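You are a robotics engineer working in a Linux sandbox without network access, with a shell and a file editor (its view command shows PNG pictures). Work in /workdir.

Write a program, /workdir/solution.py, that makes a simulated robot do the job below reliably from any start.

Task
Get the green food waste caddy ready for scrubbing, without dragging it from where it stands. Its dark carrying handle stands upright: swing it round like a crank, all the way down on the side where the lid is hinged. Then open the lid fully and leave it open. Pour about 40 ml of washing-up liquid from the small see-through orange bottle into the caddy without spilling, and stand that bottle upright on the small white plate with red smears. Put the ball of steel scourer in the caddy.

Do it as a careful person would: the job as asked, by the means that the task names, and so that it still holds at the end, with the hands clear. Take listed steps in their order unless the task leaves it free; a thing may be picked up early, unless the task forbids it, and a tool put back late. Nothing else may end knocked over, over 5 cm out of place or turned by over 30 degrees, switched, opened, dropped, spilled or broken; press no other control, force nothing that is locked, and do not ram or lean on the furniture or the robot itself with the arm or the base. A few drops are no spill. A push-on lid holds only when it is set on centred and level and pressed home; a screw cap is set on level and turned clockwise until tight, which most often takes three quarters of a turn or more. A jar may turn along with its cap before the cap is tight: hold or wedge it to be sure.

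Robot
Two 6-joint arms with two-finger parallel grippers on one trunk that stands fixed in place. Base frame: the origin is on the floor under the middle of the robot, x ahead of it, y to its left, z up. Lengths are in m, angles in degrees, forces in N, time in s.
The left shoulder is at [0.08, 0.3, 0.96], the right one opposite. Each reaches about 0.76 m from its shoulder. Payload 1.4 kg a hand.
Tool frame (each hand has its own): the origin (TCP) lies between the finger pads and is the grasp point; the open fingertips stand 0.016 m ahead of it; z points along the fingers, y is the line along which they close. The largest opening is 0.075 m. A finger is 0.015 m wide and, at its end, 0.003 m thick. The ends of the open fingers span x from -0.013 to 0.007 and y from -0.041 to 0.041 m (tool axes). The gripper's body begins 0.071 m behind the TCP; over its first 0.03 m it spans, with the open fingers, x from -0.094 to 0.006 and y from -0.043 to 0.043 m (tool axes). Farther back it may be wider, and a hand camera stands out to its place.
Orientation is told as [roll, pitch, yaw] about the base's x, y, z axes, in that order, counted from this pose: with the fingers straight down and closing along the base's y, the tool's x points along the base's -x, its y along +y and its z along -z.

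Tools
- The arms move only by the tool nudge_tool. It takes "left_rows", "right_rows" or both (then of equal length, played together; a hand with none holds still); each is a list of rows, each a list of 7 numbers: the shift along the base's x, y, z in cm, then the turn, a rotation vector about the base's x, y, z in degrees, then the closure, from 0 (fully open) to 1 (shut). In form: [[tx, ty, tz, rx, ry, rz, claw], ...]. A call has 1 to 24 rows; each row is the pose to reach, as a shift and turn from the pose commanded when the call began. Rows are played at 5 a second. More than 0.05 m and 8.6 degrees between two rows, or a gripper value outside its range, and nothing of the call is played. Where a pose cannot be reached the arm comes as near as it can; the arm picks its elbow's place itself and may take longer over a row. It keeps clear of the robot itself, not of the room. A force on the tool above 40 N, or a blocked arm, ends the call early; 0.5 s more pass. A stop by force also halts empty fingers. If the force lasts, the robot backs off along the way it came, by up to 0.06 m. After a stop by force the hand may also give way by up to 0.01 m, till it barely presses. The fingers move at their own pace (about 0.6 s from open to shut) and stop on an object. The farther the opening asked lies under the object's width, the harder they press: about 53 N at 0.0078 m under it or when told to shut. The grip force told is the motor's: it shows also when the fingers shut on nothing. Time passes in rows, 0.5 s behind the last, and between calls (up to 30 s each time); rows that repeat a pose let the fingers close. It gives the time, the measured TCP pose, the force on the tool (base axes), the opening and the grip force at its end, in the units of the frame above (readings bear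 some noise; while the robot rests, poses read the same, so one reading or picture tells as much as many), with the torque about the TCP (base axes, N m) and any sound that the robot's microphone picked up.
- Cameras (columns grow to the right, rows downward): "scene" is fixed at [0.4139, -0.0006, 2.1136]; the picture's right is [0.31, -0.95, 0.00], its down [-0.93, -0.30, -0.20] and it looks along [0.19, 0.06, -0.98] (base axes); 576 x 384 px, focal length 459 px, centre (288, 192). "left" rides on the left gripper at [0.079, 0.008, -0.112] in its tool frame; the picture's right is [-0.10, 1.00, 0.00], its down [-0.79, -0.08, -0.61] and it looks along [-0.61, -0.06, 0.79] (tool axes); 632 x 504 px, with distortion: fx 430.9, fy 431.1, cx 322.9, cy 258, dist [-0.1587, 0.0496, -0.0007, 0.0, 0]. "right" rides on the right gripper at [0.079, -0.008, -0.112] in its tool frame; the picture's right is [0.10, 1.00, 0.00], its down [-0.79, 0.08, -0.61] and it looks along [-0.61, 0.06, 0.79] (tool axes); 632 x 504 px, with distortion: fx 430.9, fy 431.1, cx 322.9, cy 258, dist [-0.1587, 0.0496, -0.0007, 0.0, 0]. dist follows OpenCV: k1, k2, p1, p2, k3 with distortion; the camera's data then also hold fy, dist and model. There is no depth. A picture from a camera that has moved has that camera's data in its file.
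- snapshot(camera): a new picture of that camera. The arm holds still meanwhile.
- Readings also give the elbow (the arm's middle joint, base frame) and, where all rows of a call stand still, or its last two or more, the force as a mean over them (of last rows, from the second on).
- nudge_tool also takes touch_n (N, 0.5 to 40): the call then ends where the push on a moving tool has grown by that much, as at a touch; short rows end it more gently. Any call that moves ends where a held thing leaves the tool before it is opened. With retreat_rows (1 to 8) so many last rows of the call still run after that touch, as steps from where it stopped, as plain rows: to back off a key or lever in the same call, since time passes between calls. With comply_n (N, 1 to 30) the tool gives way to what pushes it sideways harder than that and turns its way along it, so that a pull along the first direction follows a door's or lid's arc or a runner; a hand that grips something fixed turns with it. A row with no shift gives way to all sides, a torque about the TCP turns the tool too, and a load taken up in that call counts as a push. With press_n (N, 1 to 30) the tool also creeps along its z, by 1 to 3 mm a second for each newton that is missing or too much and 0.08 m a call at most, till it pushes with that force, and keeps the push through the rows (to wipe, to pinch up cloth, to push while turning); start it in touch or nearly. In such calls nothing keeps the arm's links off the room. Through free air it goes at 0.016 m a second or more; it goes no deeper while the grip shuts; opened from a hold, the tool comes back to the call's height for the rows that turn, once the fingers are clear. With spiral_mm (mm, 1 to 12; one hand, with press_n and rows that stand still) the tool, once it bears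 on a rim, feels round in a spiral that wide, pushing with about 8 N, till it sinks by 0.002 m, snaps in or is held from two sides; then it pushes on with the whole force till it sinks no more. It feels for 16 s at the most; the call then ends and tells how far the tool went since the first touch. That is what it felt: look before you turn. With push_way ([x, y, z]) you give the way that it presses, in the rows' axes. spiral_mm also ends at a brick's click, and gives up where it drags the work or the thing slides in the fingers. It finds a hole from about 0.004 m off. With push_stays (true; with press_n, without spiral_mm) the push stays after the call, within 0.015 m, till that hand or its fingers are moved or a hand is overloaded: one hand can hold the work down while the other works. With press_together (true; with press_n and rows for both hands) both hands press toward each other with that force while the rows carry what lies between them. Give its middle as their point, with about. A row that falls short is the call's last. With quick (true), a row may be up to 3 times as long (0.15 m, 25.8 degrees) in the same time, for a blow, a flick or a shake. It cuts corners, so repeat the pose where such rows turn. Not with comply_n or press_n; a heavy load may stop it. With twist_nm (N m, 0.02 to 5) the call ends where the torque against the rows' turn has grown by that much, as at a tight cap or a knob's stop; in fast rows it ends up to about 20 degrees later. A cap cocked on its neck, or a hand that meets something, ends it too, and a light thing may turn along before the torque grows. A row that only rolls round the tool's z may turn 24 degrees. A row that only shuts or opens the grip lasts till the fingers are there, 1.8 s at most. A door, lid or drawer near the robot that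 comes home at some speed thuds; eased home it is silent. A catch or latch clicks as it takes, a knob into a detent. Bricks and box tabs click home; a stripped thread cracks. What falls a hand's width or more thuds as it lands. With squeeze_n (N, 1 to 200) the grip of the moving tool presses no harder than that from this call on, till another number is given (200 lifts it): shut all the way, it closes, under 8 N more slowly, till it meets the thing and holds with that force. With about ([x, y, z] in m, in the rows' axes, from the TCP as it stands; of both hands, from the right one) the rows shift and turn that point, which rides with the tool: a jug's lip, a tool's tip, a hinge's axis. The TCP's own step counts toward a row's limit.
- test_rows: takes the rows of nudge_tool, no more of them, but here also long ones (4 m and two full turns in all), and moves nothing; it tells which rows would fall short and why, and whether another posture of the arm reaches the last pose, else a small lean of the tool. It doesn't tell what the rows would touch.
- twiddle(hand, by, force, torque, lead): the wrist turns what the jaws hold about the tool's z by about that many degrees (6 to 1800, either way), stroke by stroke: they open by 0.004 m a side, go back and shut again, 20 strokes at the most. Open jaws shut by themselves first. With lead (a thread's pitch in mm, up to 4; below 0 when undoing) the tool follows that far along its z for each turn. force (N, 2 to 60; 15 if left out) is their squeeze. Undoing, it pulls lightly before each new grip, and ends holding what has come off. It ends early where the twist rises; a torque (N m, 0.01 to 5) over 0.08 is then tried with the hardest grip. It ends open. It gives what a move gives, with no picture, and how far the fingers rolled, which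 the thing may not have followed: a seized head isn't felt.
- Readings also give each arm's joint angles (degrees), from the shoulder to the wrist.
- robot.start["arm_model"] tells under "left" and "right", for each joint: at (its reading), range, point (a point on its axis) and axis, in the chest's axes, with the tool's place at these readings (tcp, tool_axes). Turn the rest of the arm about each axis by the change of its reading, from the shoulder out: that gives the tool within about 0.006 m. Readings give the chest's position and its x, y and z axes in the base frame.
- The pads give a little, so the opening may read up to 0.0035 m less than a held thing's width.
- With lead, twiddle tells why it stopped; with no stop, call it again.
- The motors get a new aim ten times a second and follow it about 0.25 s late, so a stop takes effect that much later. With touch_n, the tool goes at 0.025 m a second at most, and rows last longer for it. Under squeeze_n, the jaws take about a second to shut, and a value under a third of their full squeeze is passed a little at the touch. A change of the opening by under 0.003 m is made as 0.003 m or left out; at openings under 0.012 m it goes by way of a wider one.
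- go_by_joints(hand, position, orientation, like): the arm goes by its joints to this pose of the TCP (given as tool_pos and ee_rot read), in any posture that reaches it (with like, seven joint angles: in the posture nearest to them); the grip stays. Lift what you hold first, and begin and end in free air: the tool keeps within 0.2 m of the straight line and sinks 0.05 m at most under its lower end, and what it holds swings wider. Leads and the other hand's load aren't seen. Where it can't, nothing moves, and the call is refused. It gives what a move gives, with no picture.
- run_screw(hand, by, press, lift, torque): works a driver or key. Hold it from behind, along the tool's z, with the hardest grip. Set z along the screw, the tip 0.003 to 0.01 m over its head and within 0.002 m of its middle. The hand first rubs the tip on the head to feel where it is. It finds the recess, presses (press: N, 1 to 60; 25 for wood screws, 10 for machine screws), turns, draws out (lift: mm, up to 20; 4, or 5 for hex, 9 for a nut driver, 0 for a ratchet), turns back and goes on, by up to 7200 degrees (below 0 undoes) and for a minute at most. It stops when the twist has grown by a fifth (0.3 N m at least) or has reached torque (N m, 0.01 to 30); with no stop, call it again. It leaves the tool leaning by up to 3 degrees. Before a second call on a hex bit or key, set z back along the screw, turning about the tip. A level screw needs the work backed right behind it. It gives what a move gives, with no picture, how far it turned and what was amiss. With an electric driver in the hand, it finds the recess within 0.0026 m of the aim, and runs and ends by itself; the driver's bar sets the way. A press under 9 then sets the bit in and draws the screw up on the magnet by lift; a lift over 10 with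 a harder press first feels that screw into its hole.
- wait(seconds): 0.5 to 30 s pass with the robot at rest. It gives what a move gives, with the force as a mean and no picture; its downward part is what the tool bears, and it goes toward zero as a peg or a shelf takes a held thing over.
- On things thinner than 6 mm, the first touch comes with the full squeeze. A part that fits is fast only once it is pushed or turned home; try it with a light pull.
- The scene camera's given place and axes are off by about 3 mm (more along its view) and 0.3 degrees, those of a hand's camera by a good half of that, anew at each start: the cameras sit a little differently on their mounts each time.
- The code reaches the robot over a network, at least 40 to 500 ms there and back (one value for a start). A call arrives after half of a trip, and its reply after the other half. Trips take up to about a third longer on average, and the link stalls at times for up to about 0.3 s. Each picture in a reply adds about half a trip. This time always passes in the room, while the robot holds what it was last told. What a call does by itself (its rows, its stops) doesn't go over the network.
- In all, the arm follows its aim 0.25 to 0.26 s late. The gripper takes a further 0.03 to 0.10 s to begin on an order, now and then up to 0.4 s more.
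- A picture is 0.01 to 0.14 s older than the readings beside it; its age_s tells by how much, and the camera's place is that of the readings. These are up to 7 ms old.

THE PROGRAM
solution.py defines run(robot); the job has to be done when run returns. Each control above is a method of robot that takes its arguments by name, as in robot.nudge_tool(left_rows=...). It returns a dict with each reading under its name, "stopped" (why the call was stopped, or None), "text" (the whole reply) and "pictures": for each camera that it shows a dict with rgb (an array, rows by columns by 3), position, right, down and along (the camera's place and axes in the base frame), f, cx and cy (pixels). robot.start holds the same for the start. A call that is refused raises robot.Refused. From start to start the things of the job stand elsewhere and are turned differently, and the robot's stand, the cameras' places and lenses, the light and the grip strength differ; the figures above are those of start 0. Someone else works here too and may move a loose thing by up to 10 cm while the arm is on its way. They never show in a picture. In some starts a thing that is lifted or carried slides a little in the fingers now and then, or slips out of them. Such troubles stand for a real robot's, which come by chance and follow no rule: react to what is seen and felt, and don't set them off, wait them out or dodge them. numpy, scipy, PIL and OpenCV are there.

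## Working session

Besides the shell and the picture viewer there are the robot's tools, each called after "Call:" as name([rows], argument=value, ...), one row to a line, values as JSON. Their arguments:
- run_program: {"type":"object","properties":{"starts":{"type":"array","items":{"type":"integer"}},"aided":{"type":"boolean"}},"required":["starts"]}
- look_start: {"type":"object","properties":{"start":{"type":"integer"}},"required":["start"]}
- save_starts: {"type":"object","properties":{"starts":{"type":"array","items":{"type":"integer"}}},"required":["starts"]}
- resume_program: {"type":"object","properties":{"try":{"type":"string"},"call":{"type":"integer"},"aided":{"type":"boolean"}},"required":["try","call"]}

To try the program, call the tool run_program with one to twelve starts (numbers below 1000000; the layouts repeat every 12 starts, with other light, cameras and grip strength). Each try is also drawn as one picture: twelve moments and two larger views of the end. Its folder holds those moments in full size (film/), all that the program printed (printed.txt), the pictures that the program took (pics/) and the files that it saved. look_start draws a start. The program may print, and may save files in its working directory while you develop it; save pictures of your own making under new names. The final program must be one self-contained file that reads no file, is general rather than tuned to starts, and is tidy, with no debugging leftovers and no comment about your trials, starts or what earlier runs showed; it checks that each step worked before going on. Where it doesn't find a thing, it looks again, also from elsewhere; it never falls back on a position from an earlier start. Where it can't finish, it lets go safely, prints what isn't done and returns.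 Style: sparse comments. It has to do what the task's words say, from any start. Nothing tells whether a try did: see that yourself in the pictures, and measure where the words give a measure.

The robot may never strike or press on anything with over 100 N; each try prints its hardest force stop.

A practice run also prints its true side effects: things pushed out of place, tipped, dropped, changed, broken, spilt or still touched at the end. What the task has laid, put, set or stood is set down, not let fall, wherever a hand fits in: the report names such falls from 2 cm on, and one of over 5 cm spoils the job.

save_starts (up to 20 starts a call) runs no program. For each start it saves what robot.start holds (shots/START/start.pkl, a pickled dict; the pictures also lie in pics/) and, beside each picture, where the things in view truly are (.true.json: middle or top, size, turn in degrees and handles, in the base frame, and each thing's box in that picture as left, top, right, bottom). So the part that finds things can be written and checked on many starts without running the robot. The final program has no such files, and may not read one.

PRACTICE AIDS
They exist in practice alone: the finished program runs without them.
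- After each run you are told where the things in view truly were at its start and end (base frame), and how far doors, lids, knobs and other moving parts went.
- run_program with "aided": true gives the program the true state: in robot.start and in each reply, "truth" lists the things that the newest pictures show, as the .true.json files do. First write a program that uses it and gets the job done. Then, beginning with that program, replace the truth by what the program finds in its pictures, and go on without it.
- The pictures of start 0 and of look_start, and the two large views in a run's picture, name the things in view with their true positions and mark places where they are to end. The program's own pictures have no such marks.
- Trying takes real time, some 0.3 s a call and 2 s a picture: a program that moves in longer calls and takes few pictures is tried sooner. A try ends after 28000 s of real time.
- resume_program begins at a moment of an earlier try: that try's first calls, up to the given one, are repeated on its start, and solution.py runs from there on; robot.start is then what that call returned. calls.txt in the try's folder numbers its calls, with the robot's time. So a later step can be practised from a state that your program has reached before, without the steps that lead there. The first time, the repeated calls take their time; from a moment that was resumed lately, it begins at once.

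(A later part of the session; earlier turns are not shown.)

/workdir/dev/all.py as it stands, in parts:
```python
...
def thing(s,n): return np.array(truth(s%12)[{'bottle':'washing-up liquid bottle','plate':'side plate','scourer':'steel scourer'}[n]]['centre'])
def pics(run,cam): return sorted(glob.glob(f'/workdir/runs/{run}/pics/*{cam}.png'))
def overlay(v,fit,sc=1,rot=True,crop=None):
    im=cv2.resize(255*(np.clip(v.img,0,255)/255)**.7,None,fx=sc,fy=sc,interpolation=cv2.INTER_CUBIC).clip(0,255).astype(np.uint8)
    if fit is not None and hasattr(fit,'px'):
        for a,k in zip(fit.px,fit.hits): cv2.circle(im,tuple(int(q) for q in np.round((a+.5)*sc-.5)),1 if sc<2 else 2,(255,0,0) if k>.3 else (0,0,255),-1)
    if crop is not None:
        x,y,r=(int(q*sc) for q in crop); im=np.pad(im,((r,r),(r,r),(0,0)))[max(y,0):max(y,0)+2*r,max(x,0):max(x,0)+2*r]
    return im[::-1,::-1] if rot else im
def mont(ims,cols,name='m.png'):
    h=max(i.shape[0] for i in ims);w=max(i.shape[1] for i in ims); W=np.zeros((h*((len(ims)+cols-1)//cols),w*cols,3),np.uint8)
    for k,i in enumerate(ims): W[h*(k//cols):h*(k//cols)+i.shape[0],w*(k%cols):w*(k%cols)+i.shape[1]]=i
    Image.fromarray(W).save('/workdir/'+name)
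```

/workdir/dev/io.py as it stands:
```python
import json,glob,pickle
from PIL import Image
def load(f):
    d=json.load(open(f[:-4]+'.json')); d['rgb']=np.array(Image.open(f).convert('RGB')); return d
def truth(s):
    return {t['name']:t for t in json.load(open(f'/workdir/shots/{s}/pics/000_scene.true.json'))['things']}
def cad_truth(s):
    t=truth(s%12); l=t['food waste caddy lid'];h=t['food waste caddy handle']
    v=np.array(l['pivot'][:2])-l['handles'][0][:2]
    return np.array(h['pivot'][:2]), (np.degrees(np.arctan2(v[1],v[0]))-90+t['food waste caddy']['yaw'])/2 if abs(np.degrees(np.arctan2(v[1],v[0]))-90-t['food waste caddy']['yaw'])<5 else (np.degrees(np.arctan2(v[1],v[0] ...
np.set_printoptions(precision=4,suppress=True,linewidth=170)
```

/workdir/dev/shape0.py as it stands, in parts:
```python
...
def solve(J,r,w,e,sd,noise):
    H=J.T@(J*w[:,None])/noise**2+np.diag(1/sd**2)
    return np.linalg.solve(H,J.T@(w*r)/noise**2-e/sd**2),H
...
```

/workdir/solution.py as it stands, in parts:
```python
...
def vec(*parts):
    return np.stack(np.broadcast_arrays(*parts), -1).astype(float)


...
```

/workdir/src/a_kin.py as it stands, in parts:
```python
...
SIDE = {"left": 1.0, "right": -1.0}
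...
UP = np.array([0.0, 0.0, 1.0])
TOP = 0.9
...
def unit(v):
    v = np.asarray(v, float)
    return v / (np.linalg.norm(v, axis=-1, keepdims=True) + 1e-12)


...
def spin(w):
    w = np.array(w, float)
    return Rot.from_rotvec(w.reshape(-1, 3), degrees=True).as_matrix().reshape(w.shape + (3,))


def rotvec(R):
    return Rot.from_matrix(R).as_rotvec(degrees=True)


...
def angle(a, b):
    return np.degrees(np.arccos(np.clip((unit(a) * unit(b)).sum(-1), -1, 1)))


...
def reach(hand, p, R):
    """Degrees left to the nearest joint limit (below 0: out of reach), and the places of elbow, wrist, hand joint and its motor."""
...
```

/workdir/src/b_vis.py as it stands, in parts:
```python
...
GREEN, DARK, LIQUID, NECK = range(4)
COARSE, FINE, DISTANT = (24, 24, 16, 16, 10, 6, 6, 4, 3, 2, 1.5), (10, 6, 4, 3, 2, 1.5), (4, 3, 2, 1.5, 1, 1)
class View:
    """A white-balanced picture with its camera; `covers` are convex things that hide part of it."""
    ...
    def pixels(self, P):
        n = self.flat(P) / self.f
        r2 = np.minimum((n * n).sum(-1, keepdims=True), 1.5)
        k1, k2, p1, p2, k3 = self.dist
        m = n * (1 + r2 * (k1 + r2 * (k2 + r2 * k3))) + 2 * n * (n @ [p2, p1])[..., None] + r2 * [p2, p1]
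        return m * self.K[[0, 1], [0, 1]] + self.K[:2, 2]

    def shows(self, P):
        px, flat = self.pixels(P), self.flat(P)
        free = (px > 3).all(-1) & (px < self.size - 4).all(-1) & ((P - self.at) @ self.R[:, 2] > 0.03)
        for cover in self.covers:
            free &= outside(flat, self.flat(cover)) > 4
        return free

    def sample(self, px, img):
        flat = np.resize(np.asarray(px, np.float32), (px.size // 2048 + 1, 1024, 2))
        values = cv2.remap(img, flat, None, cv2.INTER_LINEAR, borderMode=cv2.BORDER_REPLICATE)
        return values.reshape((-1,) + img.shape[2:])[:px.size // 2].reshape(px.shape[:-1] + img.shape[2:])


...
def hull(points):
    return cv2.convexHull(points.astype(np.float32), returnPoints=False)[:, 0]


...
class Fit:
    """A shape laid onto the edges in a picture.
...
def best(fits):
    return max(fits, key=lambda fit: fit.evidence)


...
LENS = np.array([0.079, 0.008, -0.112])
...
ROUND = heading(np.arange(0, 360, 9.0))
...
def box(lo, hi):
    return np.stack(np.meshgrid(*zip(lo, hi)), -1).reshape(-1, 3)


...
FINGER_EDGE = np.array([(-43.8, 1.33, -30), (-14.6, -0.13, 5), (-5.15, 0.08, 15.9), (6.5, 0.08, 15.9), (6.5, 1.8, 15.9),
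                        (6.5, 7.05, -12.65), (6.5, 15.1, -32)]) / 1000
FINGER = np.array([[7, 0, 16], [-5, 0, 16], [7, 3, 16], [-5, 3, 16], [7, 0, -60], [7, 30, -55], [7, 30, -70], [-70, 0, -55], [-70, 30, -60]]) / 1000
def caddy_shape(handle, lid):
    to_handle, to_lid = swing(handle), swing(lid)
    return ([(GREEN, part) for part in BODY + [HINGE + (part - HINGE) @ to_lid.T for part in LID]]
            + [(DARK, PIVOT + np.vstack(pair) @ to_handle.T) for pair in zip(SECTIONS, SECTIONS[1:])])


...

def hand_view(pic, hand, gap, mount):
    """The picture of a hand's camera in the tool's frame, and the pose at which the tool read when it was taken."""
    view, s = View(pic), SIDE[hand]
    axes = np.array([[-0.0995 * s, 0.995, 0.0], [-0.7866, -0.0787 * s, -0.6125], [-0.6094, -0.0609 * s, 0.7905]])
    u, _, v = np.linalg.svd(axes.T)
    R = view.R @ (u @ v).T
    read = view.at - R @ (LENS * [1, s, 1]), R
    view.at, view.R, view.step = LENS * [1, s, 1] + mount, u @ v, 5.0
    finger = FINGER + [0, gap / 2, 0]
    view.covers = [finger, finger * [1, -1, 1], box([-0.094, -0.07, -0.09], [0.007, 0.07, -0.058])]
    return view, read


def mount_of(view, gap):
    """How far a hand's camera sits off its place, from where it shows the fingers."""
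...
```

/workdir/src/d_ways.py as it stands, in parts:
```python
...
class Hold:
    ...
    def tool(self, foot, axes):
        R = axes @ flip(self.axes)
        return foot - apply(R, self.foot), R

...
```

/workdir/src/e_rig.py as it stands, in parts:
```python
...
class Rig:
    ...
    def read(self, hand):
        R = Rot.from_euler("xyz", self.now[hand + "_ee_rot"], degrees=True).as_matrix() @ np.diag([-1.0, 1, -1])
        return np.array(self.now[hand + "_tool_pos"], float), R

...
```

View /workdir/m.png

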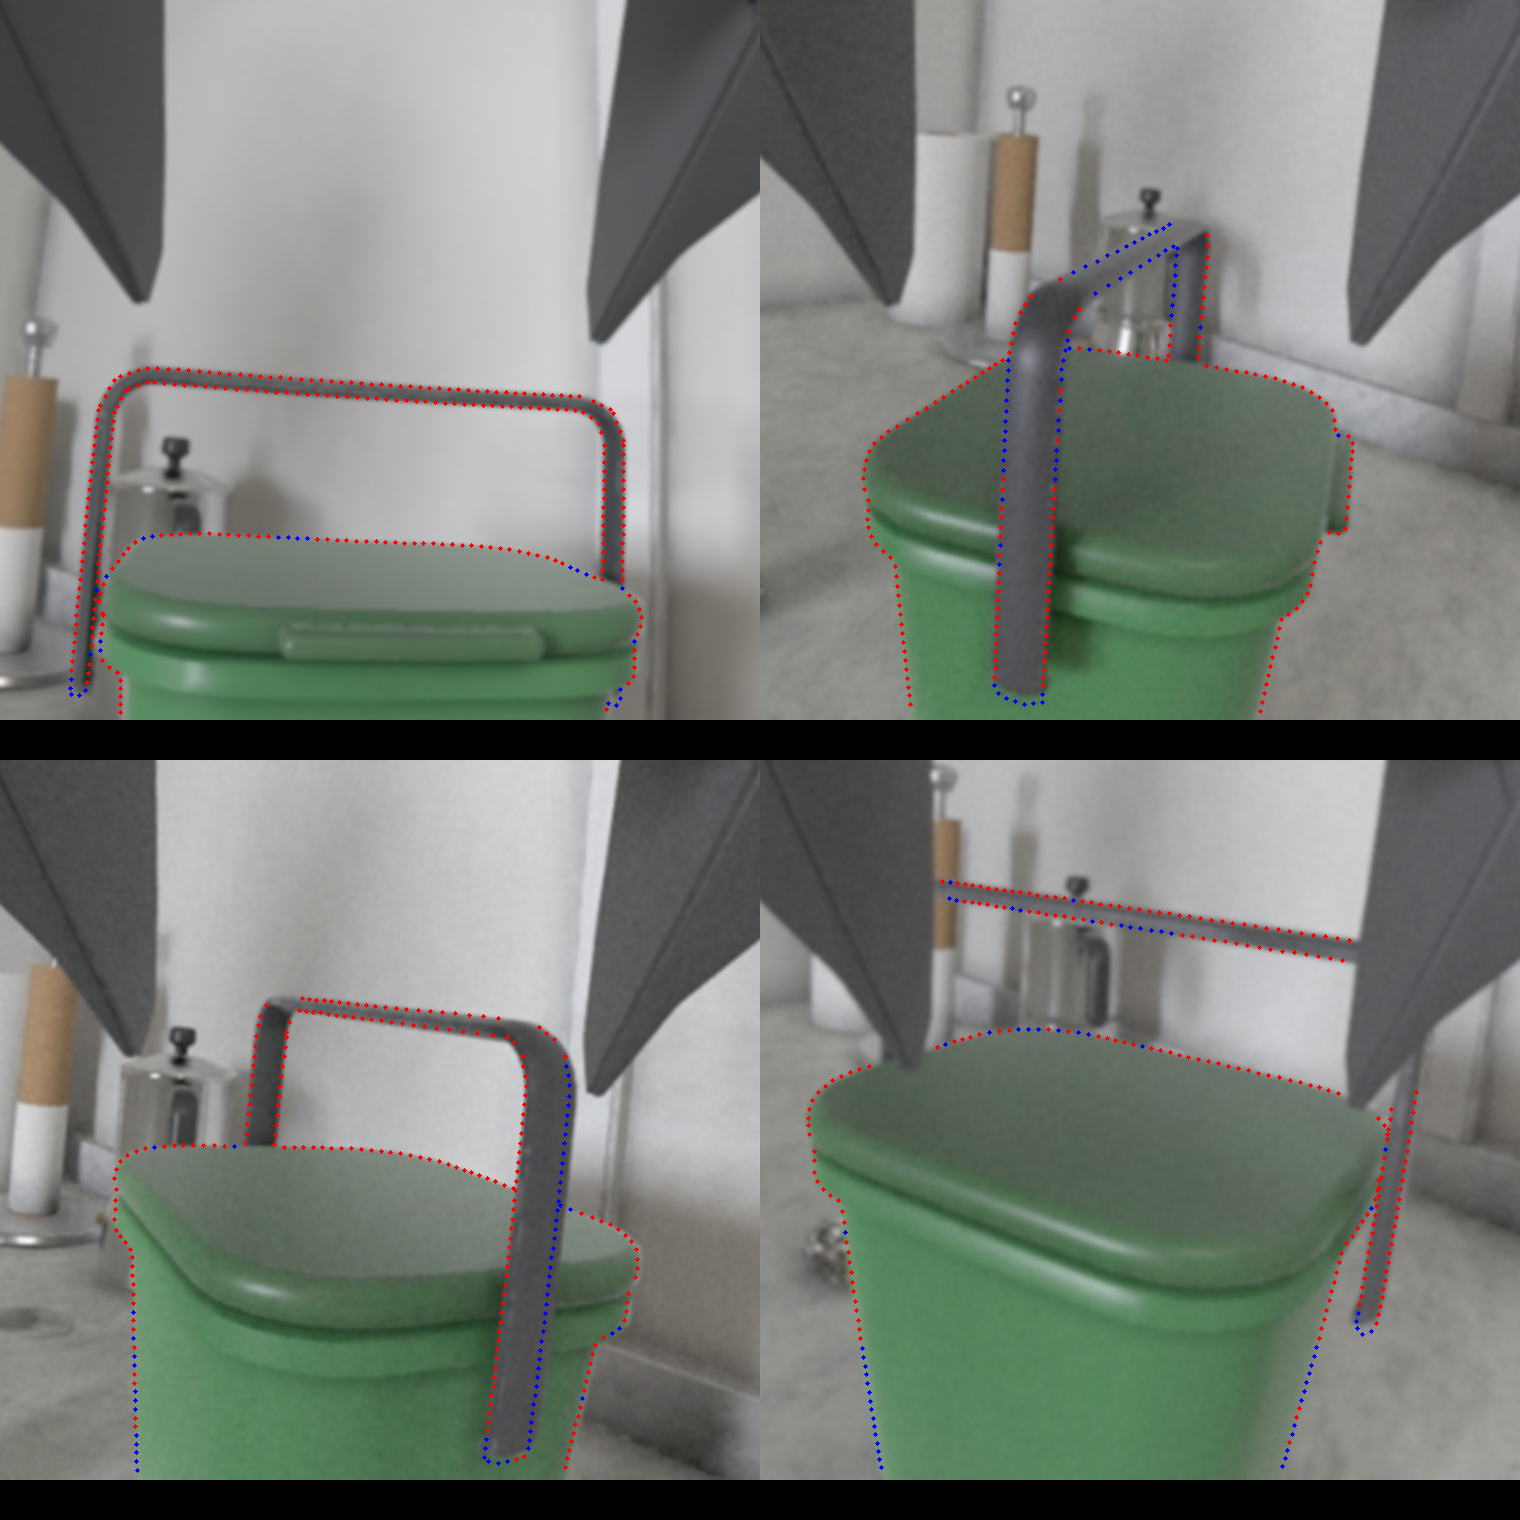

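```bash
cd /workdir; cat >> src/a_kin.py <<'E'


def levers(hand, p, R):
    """The shift (m) and turn (degrees) of the tool for one degree at each joint."""
    _, elbow, wrist, joint, motor = reach(hand, p, R)
    base = np.array([0.06, 0.3 * SIDE[hand], 0.96])
    out = unit((joint - base) * [1, 1, 0])
    across = np.cross(UP, out)
    axes = np.array([UP, across, across, across, unit(motor - joint), R[:, 2]])
    points = np.array([base, base + 0.02 * out, elbow, wrist, joint, joint])
    return np.c_[np.radians(np.cross(axes, p - points)), axes].T
E
cat > t.py <<'E'
exec(open('dev/all.py').read())
np.set_printoptions(precision=1)
D=[];ims=[]
for s in range(36,48):
    run=f'014_start{s}'; c,yaw=cad_truth(s); o=np.r_[c,TOP]; C=spin([0,0,yaw])
    for h in SIDE:
        P=pics(run,h)
        m=mount_of(hand_view(load(P[1]),h,.0749,0)[0],.0749)
        v,(p,R)=hand_view(load(P[2]),h,.0749,m)
        f=Fit(v,lambda:caddy_shape(0,0),((o-p)@R,R.T@C),[.015]*3+[5]*3,(48,36)+COARSE)
        Rt=C@f.R.T; pt=o-Rt@f.p; e=np.r_[pt-p,rotvec(Rt@R.T)]
        d=np.linalg.solve(levers(h,p,R),e); D.append(d)
        out=[s,h,'%.2f'%f.support,e*[1e3,1e3,1e3,1,1,1],d]
        if h=='right' and s!=42:
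          for k in (3,4):
            v,(p,R)=hand_view(load(P[k]),h,.0749,m); b=np.r_[thing(s,'bottle')[:2],TOP]
            f=Fit(v,bottle_shape,((b-p)@R,R.T),[.015]*3+[4]*3+[.02],(36,)+COARSE,own=[.07])
            ep=levers(h,p,R)@d; Rp=spin(ep[3:])@R
            out+=['\n      bottle sup %.2f lev %.1f raw'%(f.support,1e3*f.own[0]),1e3*(p+R@(f.p+.06*f.R[:,2])-b-.06*UP),'%.1f'%angle(R@f.R[:,2],UP),'corr',1e3*(p+ep[:3]+Rp@(f.p+.06*f.R[:,2])-b-.06*UP),'%.1f'%angle(Rp@f.R[:,2],UP)]
          ims.append(overlay(v,f,1,crop=(316,200,200)))
        print(*out)
D=np.array(D); print(D.mean(0),D.std(0)); mont(ims,4)
E
python3 t.py
```

```text
36 left 0.71 [ 0.2  3.5 -6.7  1.3  0.5 -1.2] [ 0.3  1.1 -1.2  1.7 -0.1  2.3]
36 right 0.83 [-10.    0.1  30.5   5.4  -3.9   0.6] [ -0.2  -9.8  14.8 -11.3   2.    2. ] 
      bottle sup 0.79 lev 78.3 raw [ 5.9 -5.8 -5.5] 6.9 corr [-4.4 -9.5  7.8] 2.0 
      bottle sup 0.77 lev 78.5 raw [ 6.6 -6.6 -7.9] 7.0 corr [ -6.  -11.2   9.6] 1.9
37 left 0.79 [-1.9  1.5  0.4  0.4  0.3  0.6] [-0.2  0.1 -0.5  0.8  0.7 -0.4]
37 right 0.89 [-3.5  2.1  4.9  0.8 -1.6 -1. ] [ 0.8 -3.   4.4 -3.3 -1.3  1.3] 
      bottle sup 0.83 lev 72.6 raw [ 2.4  2.7 -5.8] 1.5 corr [-4.8  8.7 -2.3] 0.9 
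      bottle sup 0.76 lev 72.7 raw [ 2.8  2.5 -5.8] 1.5 corr [-4.6  8.5 -0.7] 0.9
38 left 0.64 [-1.6  5.5 -7.   0.4  1.1 -0.9] [ 0.8 -0.2  1.3  0.5 -1.3  1.2]
38 right 0.81 [-1.9 -1.3 -2.8  0.4  2.1 -3.1] [ 0.3  0.4 -0.9  1.5 -2.2  3. ] 
      bottle sup 0.83 lev 82.6 raw [ 4.1  1.6 -1.4] 1.9 corr [ 1.2 -2.7  1.6] 1.7 
      bottle sup 0.80 lev 82.7 raw [ 4.1 -3.1 -0.1] 1.9 corr [ 1.5 -6.   1.5] 1.4
39 left 0.72 [ -9.8   7.6 -10.3  -1.4   5.1   2.9] [ 1.4 -0.1  1.1  2.7 -1.5 -3.2]
39 right 0.68 [  0.   -5.7 -11.3  -2.3   2.3   1.3] [-0.7  2.3 -2.6  3.7  1.  -1.9] 
      bottle sup 0.71 lev 71.0 raw [ 0.4 -1.9  9.8] 2.5 corr [ 1.3 -6.7 -3.4] 1.3 
      bottle sup 0.68 lev 71.2 raw [-0.9  1.8 10.3] 2.6 corr [ 0.4 -3.7 -3.6] 1.2
40 left 0.84 [-3.5 -1.8  3.9 -0.3 -1.4  1.5] [-0.9 -3.1  5.  -3.5  1.9 -1.4]
40 right 0.67 [-2.1 -0.7  4.6 -0.8 -2.1 -0.3] [ 0.7 -2.5  3.5 -2.5 -1.7 -0.4] 
      bottle sup 0.77 lev 78.7 raw [ 2.8  1.1 -6.3] 1.8 corr [-3.8  2.5 -2.3] 0.5 
      bottle sup 0.73 lev 79.2 raw [ 3.7  3.5 -5.4] 1.5 corr [-2.8  5.3 -0.3] 0.5
41 left 0.84 [-4.7 -2.6  8.8 -1.3 -3.3  0.2] [-1.  -4.4  5.6 -4.8  1.1 -0.7]
41 right 0.81 [-3.  -1.1  3.3  0.5 -0.6 -2. ] [ 0.5 -1.8  2.2 -1.3 -1.5  1.9] 
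      bottle sup 0.71 lev 73.1 raw [ 1.   2.2 -1.4] 1.5 corr [-2.7  4.1 -2. ] 1.1 
      bottle sup 0.69 lev 73.2 raw [ 1.6  3.1 -2.1] 1.5 corr [-2.5  5.5 -1. ] 1.1
42 left 0.76 [-1.1  6.  -3.4  0.1  0.4 -2.1] [ 1.2 -0.8  1.8 -0.1 -2.6  2.2]
42 right 0.83 [-2.  -1.8  1.   0.3  1.2 -2. ] [ 0.1  0.4 -1.4  1.5 -1.1  1.9]
43 left 0.76 [  1.2   3.7 -10.5   2.1   2.6   1.1] [-0.2  3.4 -4.8  4.4  2.   0.1]
43 right 0.66 [-3.7 -0.7  3.6  0.5 -2.2  2. ] [-0.1 -4.5  8.  -5.4  1.2 -1.8] 
      bottle sup 0.75 lev 78.9 raw [  5.   -0.8 -13.2] 3.2 corr [-19.4   5.4 -14.6] 1.1 
      bottle sup 0.71 lev 78.7 raw [  4.6   1.4 -11. ] 3.6 corr [-19.3   5.1 -11. ] 1.5
44 left 0.84 [-3.2  2.5 -0.9 -0.8  0.4  2.9] [ 0.  -2.7  4.7 -2.6  1.1 -2.8]
44 right 0.59 [-2.4 -0.6  1.9  0.4 -0.9  2.2] [-0.3 -1.8  2.7 -1.7  1.7 -1.9] 
      bottle sup 0.59 lev 79.1 raw [ 3.6  0.3 -3.1] 1.0 corr [-2.9  2.8  0.1] 0.6 
      bottle sup 0.51 lev 80.8 raw [ 5.8 -0.6 -3.7] 1.8 corr [0.3 0.3 0.2] 0.9
45 left 0.78 [-6.2  1.  -1.7 -1.9  2.1  4.9] [-0.2 -1.6  2.6 -0.6  1.2 -5.7]
45 right 0.85 [-0.1 -9.6 -9.2 -3.1  2.2  0.1] [-0.6  2.3 -2.8  4.1 -0.9 -1.6] 
      bottle sup 0.73 lev 84.6 raw [-8.5 -2.3 15.6] 3.4 corr [ -5.9 -12.    0.5] 1.1 
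      bottle sup 0.66 lev 85.1 raw [-8.  -1.  14.8] 3.4 corr [ -5.2 -10.6  -0.2] 1.0
46 left 0.72 [-0.5  2.3 -1.   1.   0.8  1.1] [-0.3  0.8 -1.4  1.5  1.5 -0.7]
46 right 0.82 [-1.8 -0.4  1.4  0.8  0.1 -2.4] [ 0.4 -1.   1.5 -0.9 -1.4  2.5] 
      bottle sup 0.74 lev 78.0 raw [-0.4  1.7  0.7] 1.6 corr [-2.5  1.4 -1.4] 0.0 
      bottle sup 0.65 lev 77.4 raw [-0.8  0.8  0.3] 1.6 corr [-3.7  1.4 -0.5] 0.2
47 left 0.77 [-3.9  1.1  3.3 -0.5 -1.6 -2.5] [ 0.2 -2.8  3.7 -2.4 -1.5  2.3]
47 right 0.78 [-3.8  1.2  2.6  1.3  0.1 -1.7] [ 0.3 -1.5  1.9 -1.2 -0.4  2.3] 
      bottle sup 0.75 lev 83.1 raw [ 1.9 -1.2 -3.1] 2.5 corr [-2.2 -1.3  0.1] 0.8 
      bottle sup 0.78 lev 83.6 raw [ 2.8 -3.8 -2.8] 2.6 corr [-1.8 -3.4  0.6] 1.2
[ 0.1 -1.3  2.1 -0.8 -0.1  0. ] [0.6 2.7 4.  3.4 1.5 2.2]
```

View /workdir/m.png

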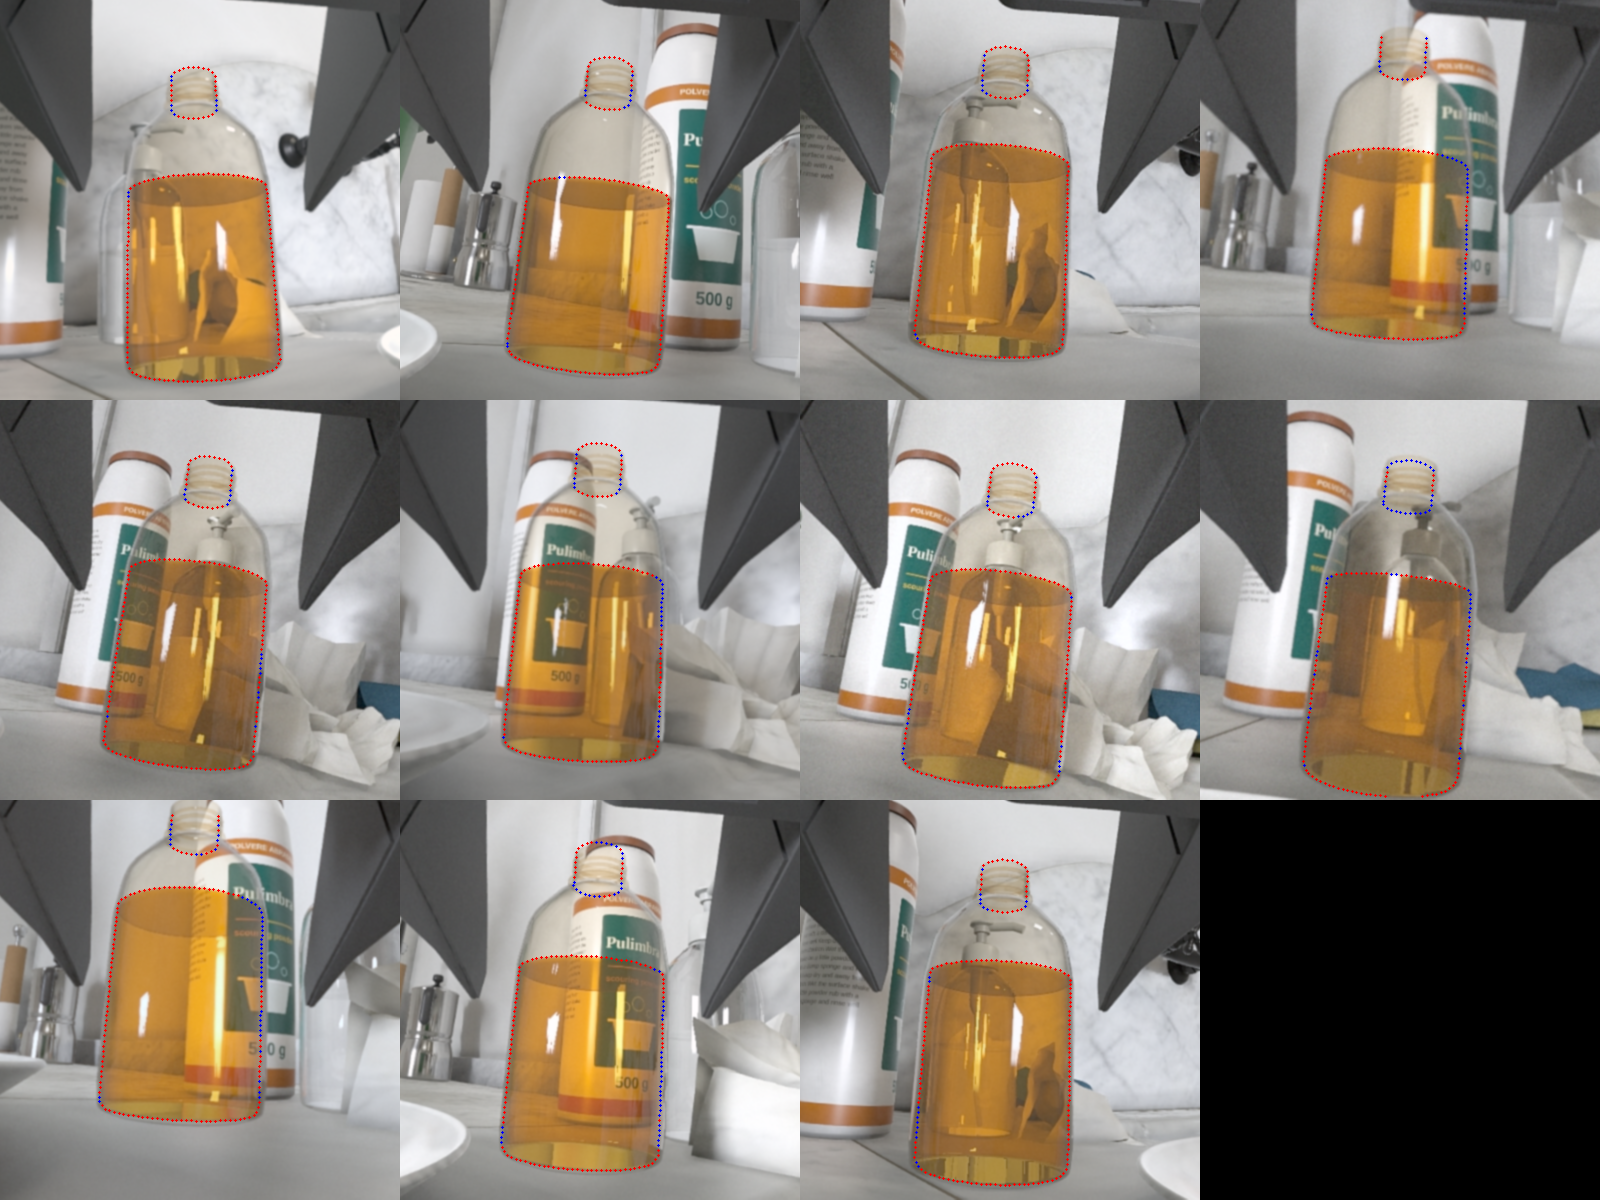

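```bash
cd /workdir; python3 - <<'E'
s=open('src/b_vis.py').read()
i=s.index('def hand_view')
s=s[:i]+'''def hand_view(pic, hand, gap, mount, true_pose):
    """The picture of a hand's camera, with the pose that the tool read when it was taken and the one it is thought to have had."""
    view, s = View(pic), SIDE[hand]
    u, _, v = np.linalg.svd(np.array([[-0.0995 * s, 0.995, 0.0], [-0.7866, -0.0787 * s, -0.6125], [-0.6094, -0.0609 * s, 0.7905]]).T)
    R = view.R @ (u @ v).T
    view.read = view.at - R @ (LENS * [1, s, 1]), R
    p, R = view.tool = true_pose(*view.read)
    view.at, view.R, view.step = p + R @ (LENS * [1, s, 1] + mount), R @ u @ v, 5.0
    finger = FINGER + [0, gap / 2, 0]
    view.covers = [p + part @ R.T for part in (finger, finger * [1, -1, 1], box([-0.094, -0.07, -0.09], [0.007, 0.07, -0.058]))]
    return view


def mount_of(view, gap):
    """How far a hand's camera sits off its place, from where it shows the fingers."""
    edge = FINGER_EDGE + [0, gap / 2, 0]
    i, t = np.array([(k, (m + 0.7) / (n + 0.4)) for k, n in enumerate((24, 8, 8, 0, 24, 12)) for m in range(n)]).T
    i = i.astype(int)
    points = np.r_[i, i + 8], np.r_[i + 1, i + 7], np.r_[t, 1 - t][:, None], np.full(2 * len(i), DARK)
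    fit = Fit(view, lambda: [(DARK, edge), (DARK, edge * [1, -1, 1])], view.tool, [0.002] * 3 + [0.17] * 3, (16,) + FINE,
              pivot=view.at, points=lambda *_: points)
    return -fit.x[:3] @ view.tool[1] * (fit.support > 0.3)


# ---------------------------------------------------------------- finding things

def spot(view, z, score, near=None, within=0.12):
    """The place on a level of the work area that scores best, and its score."""
    lo, hi = ([0.3, -0.55], [0.95, 0.55]) if near is None else (near[:2] - within, near[:2] + within)
    for step in (0.006, 0.0015):
        P = vec(*np.meshgrid(np.arange(lo[0], hi[0], step), np.arange(lo[1], hi[1], step)), z).reshape(-1, 3)
        P = P[view.shows(P)]
        if not len(P):
            return None, 0.0
        scores = score(P[:, None])
        at = P[np.argmax(scores)]
        lo, hi = at[:2] - 0.006, at[:2] + 0.007
    return at, scores.max()


def blob(view, feature, z, inner, outer, *where):
    """The best place for a round patch that is all `feature`, with little of it round about."""
    def score(P):
        ahead = unit(P - view.at)
        side = unit(np.cross(view.R[:, 1], ahead))
        circle = ROUND[::2, :1] * side + ROUND[::2, 1:2] * np.cross(ahead, side)
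        middle, edge, around = (view.sample(view.pixels(P + r * circle), feature.astype(np.float32)) for r in (inner / 2, inner, outer))
        return (middle.mean(1) + edge.mean(1)) / 2 - 0.5 * edge.std(1) - around.mean(1)

    return spot(view, z, score, *where)


def find_bottle(view, *where):
    r, g, b = np.moveaxis(view.img, 2, 0)
    at, score = blob(view, np.clip(np.log((np.minimum(r, g) + 8) / (b + 8)), 0, 0.9), TOP + 0.04, 0.026, 0.06, *where)
    if score > 0.35:
        fit = Fit(view, bottle_shape, (at - 0.04 * UP, np.eye(3)), [0.01, 0.01, 0, 0, 0, 0, 0.015], DISTANT, own=[0.075])
        return fit.p


def find_scourer(view, *where):
    grey = np.log(view.img.mean(2) + 20).astype(np.float32)
    speckle = np.sqrt(np.maximum(cv2.cornerMinEigenVal(grey, 5), 0))
    at, score = blob(view, np.clip(speckle / 0.04, 0, 1), TOP + 0.012, 0.019, 0.046, *where)
    find_scourer.score = score
    if score > 0.3:
        return at - 0.012 * UP


def find_plate(view, *where):
    r, g, b = np.moveaxis(view.img, 2, 0)
    light, smear = np.log(b + 20).astype(np.float32), np.clip((r - np.maximum(g, b)) / (r + 20) / 0.1, 0, 1).astype(np.float32)

    def score(P):
        rim, beyond = (view.sample(view.pixels(P + radius * ROUND), light) for radius in (0.093, 0.106))
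        inside = view.sample(view.pixels(P + np.linspace(0.015, 0.07, len(ROUND))[::-1, None] * ROUND[np.arange(len(ROUND)) * 11 % len(ROUND)]), smear)
        return (np.clip((rim - beyond) / 0.2, -0.3, 1) * (rim > np.median(light))).mean(1) * np.minimum(0.3 + 7 * inside.mean(1), 1)

    at, score = spot(view, TOP + 0.02, score, *where)
    find_plate.score = score
    if score > 0.35:
        return at - 0.02 * UP


def find_canister(view, *where):
    r, g, b = np.moveaxis(view.img, 2, 0)
    brown = np.clip(np.log((r + 8) / (g + 8)) / 0.4, 0, 1) * (g < 1.55 * b + 4)
    at, score = blob(view, brown, TOP + 0.224, 0.022, 0.045, *where)
    find_canister.score = score
    if score > 0.5:
        return at - 0.224 * UP


def find_caddy(view, handle, lid):
    """The best fits of the caddy, one for each way that its hinge may face."""
    r, g, b = np.moveaxis(view.img, 2, 0)
    green = ((g - np.maximum(r, b) > 0.1 * g + 2) & (b - r < 0.3 * g)).astype(np.uint8)
    at, score = blob(view, green, TOP + 0.14, 0.05, 0.13)
    if score < 0.3:
        return None
    parts = caddy_shape(handle, lid)
    near = np.linalg.norm(np.argwhere(green)[:, ::-1] - view.pixels(at), axis=1) < 0.2 * view.f / np.linalg.norm(at - view.at)
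    middle = np.argwhere(green)[near].mean(0)[::-1]

    def laid(yaw):
        p, R = at - 0.14 * UP, spin(yaw * UP)
        for _ in range(2):
            mask = np.zeros_like(green)
            for kind, corners in parts:
                px = view.pixels(p + corners @ R.T)
                cv2.fillConvexPoly(mask, np.round(8 * px[hull(px)]).astype(np.int32), int(kind == GREEN), shift=3)
            gain = 2 * int(green[mask > 0].sum()) - int(mask.sum())
            J = (view.pixels(p + 0.1 * UP + 0.01 * np.eye(3)[:2]) - view.pixels(p + 0.1 * UP)).T / 0.01
            p = p + np.r_[np.linalg.solve(J, middle - np.argwhere(mask).mean(0)[::-1]), 0]
        return gain, p, R

    def fit(p, R):
        return Fit(view, lambda: parts, (p, R), [0.01, 0.01, 0, 0, 0, 10], (4,) + DISTANT, pivot=p)

    first = best(fit(p, R) for _, p, R in sorted(map(laid, range(0, 360, 10)), key=lambda guess: -guess[0])[:4])
    return sorted((fit(first.p, first.R @ spin(turn * UP)) for turn in (0, 180)), key=lambda f: -f.evidence)
'''
open('src/b_vis.py','w').write(s)
E
cat > t.py <<'E'
exec(open('dev/all.py').read())
np.set_printoptions(precision=1)
fs=[(s,f'runs/014_start{s}/pics/002_scene.png') for s in range(36,48)]+[(s,f'shots/{s}/pics/000_scene.png') for s in range(32)]
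for s,f in fs:
    v=View(load(f)); t=time.time(); out=[s]
    for n,fn in (('bottle',find_bottle),('plate',find_plate),('scourer',find_scourer)):
        a=fn(v); out+=[n[0],None if a is None else 1e3*(a-thing(s,n))[:2],'%.2f'%getattr(fn,'score',0)]
    a=find_canister(v); out+=['can',None if a is None else (1e3*(a-thing(s,'bottle'))[:2]).round(),'%.2f'%find_canister.score]
    c,yaw=cad_truth(s); F=find_caddy(v,0,0)
    if F: out+=['cad',1e3*(F[0].p[:2]-c),'%.1f'%rotvec(F[0].R@spin([0,0,-yaw]))[2],'sup %.2f margin %.0f'%(F[0].support,F[0].evidence-F[1].evidence)]
    print(*out,'%.1fs'%(time.time()-t))
E
python3 t.py
```

```text
36 b [8.4 4.4] 0.00 p [-11.5   1.5] 0.88 s [1.5 0. ] 0.61 can [127.  58.] 0.95 cad [-4.2  3.3] 0.3 sup 0.83 margin 11 1.4s
37 b [7.1 0.7] 0.00 p [5.5 2. ] 0.86 s [14. 11.] 0.60 can [118.  49.] 0.97 cad [5.3 3.5] -0.3 sup 0.80 margin 22 1.3s
38 b [ 2.3 -3.7] 0.00 p [-7.5 -5.5] 0.93 s [ 4.  -6.5] 0.58 can [105.  60.] 0.96 cad [-0.4 -2.7] 0.1 sup 0.83 margin 17 1.3s
39 b [13.4  0.3] 0.00 p [-3.   5.5] 0.93 s [1. 4.] 0.71 can None 0.28 cad [-0.4  5.3] 0.1 sup 0.85 margin 22 1.4s
40 b [-3.5  5.9] 0.00 p [-8.5  8. ] 0.94 s [1.5 3. ] 0.65 can [116. 150.] 0.93 cad [-3.8  4.4] -0.6 sup 0.73 margin 18 1.3s
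41 b [6.5 0.5] 0.00 p [2. 5.] 0.99 s [-2.  7.] 0.71 can [138. 139.] 0.97 cad [5.4 4.7] -0.2 sup 0.77 margin 23 1.2s
42 b [ 3.8 -7.8] 0.00 p [-3.  -6.5] 0.85 s [ 2.5 -4. ] 0.72 can [106.  47.] 0.89 cad [ 2.9 -7. ] -0.1 sup 0.82 margin 16 1.5s
43 b [7.5 0.2] 0.00 p [6.5 3. ] 0.84 s [2.  0.5] 0.66 can [122. 149.] 0.96 cad [3.1 2.8] 0.1 sup 0.69 margin 22 1.6s
44 b [-1.8  4.2] 0.00 p [-11.    3.5] 0.95 s [331.5  96. ] 0.61 can [132.  95.] 0.95 cad [-3.   3.1] -0.3 sup 0.71 margin 11 1.5s
45 b [-1.3  4.9] 0.00 p [-7.5  1. ] 1.00 s [-2. 10.] 0.67 can [104.  73.] 0.89 cad [-1.3  7.7] -0.3 sup 0.74 margin 17 1.6s
46 b [ 7.1 -9.4] 0.00 p [ 6.5 -8. ] 0.86 s [ 6. -6.] 0.70 can [123.  91.] 0.97 cad [ 7.9 -6.7] -0.2 sup 0.80 margin 25 1.3s
47 b [ 5.1 -7.2] 0.00 p [ 5.5 -4.5] 0.93 s [12.  -5.5] 0.67 can [136.  29.] 0.94 cad [ 3.2 -6.1] 0.1 sup 0.72 margin 23 1.3s
0 b None 0.00 p [-13.  -3.] 0.80 s [-7.5 -1.5] 0.64 can [124.  57.] 0.92 cad [-3.1 -0.5] -0.1 sup 0.74 margin 14 1.5s
1 b [11. -3.] 0.00 p [ 8.5 -4. ] 0.73 s [ 3.5 -4. ] 0.61 can [118.  46.] 0.95 cad [ 4.8 -3.1] -0.1 sup 0.85 margin 17 1.3s
2 b [-6.  -7.2] 0.00 p [-7.5 -2.5] 0.69 s [ 2.5 -2. ] 0.67 can [102.  53.] 0.86 cad [-5.4 -6.1] -0.2 sup 0.80 margin 19 1.6s
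3 b [ 6.6 -5.1] 0.00 p [-1.5  1. ] 0.71 s [ 1.  -3.5] 0.74 can [99. 61.] 0.93 cad [-6.1 -0.3] 0.1 sup 0.81 margin 25 1.2s
4 b [1.  9.5] 0.00 p [ 6.5 11. ] 0.69 s [ 0.  13.5] 0.73 can [124. 153.] 0.92 cad [0.6 8.8] -0.2 sup 0.82 margin 17 1.5s
5 b [0.3 0.9] 0.00 p [-2.5  5. ] 0.96 s [-3.5 -6.5] 0.66 can [132. 142.] 0.99 cad [-1.4  3.5] -0.1 sup 0.79 margin 15 1.2s
6 b [-1.5  9.1] 0.00 p [ 0.  14.5] 0.82 s [-3.5 15.5] 0.66 can [101.  64.] 0.90 cad [0.6 9.6] -0.3 sup 0.84 margin 18 1.5s
7 b [-0.9 -6.2] 0.00 p [-5.5 -4.5] 0.83 s [-2.5 -1. ] 0.64 can [114. 149.] 1.00 cad [ 1.3 -2.1] -0.2 sup 0.79 margin 25 1.3s
8 b [6.7 0.6] 0.00 p [2.5 2. ] 0.97 s [ -63.  -199.5] 0.63 can [135.  94.] 1.00 cad [6.5 1.6] 0.0 sup 0.78 margin 11 1.4s
9 b [ 4.4 -2.1] 0.00 p [-3. -2.] 0.79 s [-0.5 -9.5] 0.66 can [112.  64.] 0.97 cad [ 2.3 -2.8] 0.0 sup 0.79 margin 16 1.3s
10 b [ 3.9 -3.2] 0.00 p [-1.  -0.5] 0.87 s [ 6.  -7.5] 0.69 can [123.  98.] 0.96 cad [ 2.  -3.3] -0.2 sup 0.72 margin 18 1.2s
11 b [11.3  0.5] 0.00 p [14.5  1.5] 0.89 s [187.5 116. ] 0.55 can [142.  37.] 0.98 cad [ 9.8 -0.4] 0.4 sup 0.77 margin 13 1.2s
12 b [-6.8 -2.9] 0.00 p [-10.  -3.] 0.85 s [ 0. -3.] 0.73 can [127.  55.] 1.00 cad [-4.7 -3.6] 0.0 sup 0.75 margin 26 1.4s
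13 b [ 3.6 -2.3] 0.00 p [1.  0.5] 0.74 s [-4.   3.5] 0.68 can [112.  44.] 0.94 cad [-1.4 -0.5] -0.2 sup 0.80 margin 24 1.2s
14 b [-0.7  1.6] 0.00 p [-4.5  3.5] 0.67 s [-0.5 13. ] 0.66 can [108.  63.] 0.88 cad [-0.7  2.4] 0.0 sup 0.79 margin 23 1.5s
15 b [ 2.5 -2.9] 0.00 p [ 6.  -0.5] 0.72 s [ 1. -5.] 0.62 can [105.  56.] 0.98 cad [ 1.5 -2.8] -0.5 sup 0.80 margin 18 1.5s
16 b [0.4 4.5] 0.00 p [5.  6.5] 0.69 s [3. 3.] 0.64 can [124. 149.] 0.92 cad [0.6 4.1] 0.1 sup 0.85 margin 16 1.4s
17 b [ 1.7 -4.9] 0.00 p [ 0.5 -1. ] 0.98 s [-3.5 -5. ] 0.71 can [134. 136.] 0.99 cad [ 0. -3.] 0.1 sup 0.77 margin 19 1.2s
18 b [16.4  1.4] 0.00 p [ 0. -2.] 0.79 s [-5.   9.5] 0.62 can [112.  58.] 0.95 cad [1.6 2.5] 0.3 sup 0.84 margin 32 1.3s
19 b [0.5 2.5] 0.00 p [2.  4.5] 0.94 s [-8.5  3.5] 0.66 can [113. 149.] 0.92 cad [1.5 3.6] 0.1 sup 0.83 margin 13 1.7s
20 b [-1.3  1.7] 0.00 p [-6.5  3.5] 0.88 s [13.5  3. ] 0.55 can [126.  94.] 0.92 cad [-1.9  2.5] 0.0 sup 0.75 margin 25 1.2s
21 b [-0.1 -3.7] 0.00 p [-9.  1.] 0.74 s [-6.5 -5. ] 0.63 can [107.  69.] 0.96 cad [-3.2 -0.9] -0.2 sup 0.82 margin 20 1.3s
22 b [ 6.2 -0.8] 0.00 p [-1.  1.] 0.85 s [ 1.5 -3. ] 0.72 can [126. 100.] 0.97 cad [3.  0.3] 0.0 sup 0.78 margin 15 1.2s
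23 b [-2.  -7.6] 0.00 p [-2.  -4.5] 0.91 s [ 6.  -2.5] 0.63 can [132.  29.] 0.99 cad [-4.  -4.1] 0.4 sup 0.81 margin 25 1.2s
24 b [ 5.4 -1.1] 0.00 p [-5.5 -4.5] 0.82 s [ 7.5 -7.5] 0.57 can [135.  55.] 0.96 cad [ 3.7 -0.2] 0.0 sup 0.84 margin 10 1.3s
25 b [ 5.9 -6.1] 0.00 p [ 2.5 -5.5] 0.79 s [2.  3.5] 0.68 can [129.  41.] 0.90 cad [ 5.1 -4.4] -0.1 sup 0.77 margin 20 1.2s
26 b [-1.6 -8.2] 0.00 p [ 3. -7.] 0.71 s [-0.5  2.5] 0.62 can [110.  51.] 0.87 cad [-1.5 -5.2] 0.2 sup 0.81 margin 16 1.5s
27 b [3.8 1.4] 0.00 p [9. 4.] 0.64 s [8.5 8.5] 0.73 can [109.  62.] 0.88 cad [2.8 3. ] -0.2 sup 0.79 margin 20 1.3s
28 b [-4.5 -3.3] 0.00 p [-10.  -1.] 0.77 s [ 0.  -4.5] 0.66 can [118. 143.] 0.91 cad [-3.5 -2.8] -0.5 sup 0.88 margin 17 1.3s
29 b [-3.2 -0.5] 0.00 p [-7.  2.] 0.97 s [1. 1.] 0.68 can [131. 136.] 0.97 cad [-0.9  0.5] -0.6 sup 0.75 margin 12 1.3s
30 b [-1.5 -1.6] 0.00 p [-3.  1.] 0.79 s [-9.5  2. ] 0.76 can [101.  58.] 0.88 cad [-1.3  0.1] -0.1 sup 0.81 margin 18 1.5s
31 b [ 12.1 -12.1] 0.00 p [ 2. -6.] 0.82 s [ 8.  -5.5] 0.65 can [113. 144.] 0.96 cad [ 1.  -4.2] 0.1 sup 0.73 margin 22 1.4s
```

```bash
cd /workdir; cat > t.py <<'E'
exec(open('dev/all.py').read())
ims=[]
for s,f in [(44,'runs/014_start44/pics/002_scene.png'),(11,'shots/11/pics/000_scene.png'),(8,'shots/8/pics/000_scene.png'),(0,'shots/0/pics/000_scene.png')]:
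    v=View(load(f)); grey = np.log(v.img.mean(2) + 20).astype(np.float32)
    sp = np.sqrt(np.maximum(cv2.cornerMinEigenVal(grey, 5), 0))
    x,y=v.pixels(thing(s,'scourer')).astype(int); print(sp[y-6:y+7:2,x-6:x+7:2].mean())
    ims+=[overlay(v,None,1.2,False),cv2.resize(np.repeat(np.clip(sp/.1*255,0,255).astype(np.uint8)[...,None],3,2),None,fx=1.2,fy=1.2)]
mont(ims,2)
E
python3 t.py
```

```text
0.14737366
0.14064828
0.108538024
0.10787386
```

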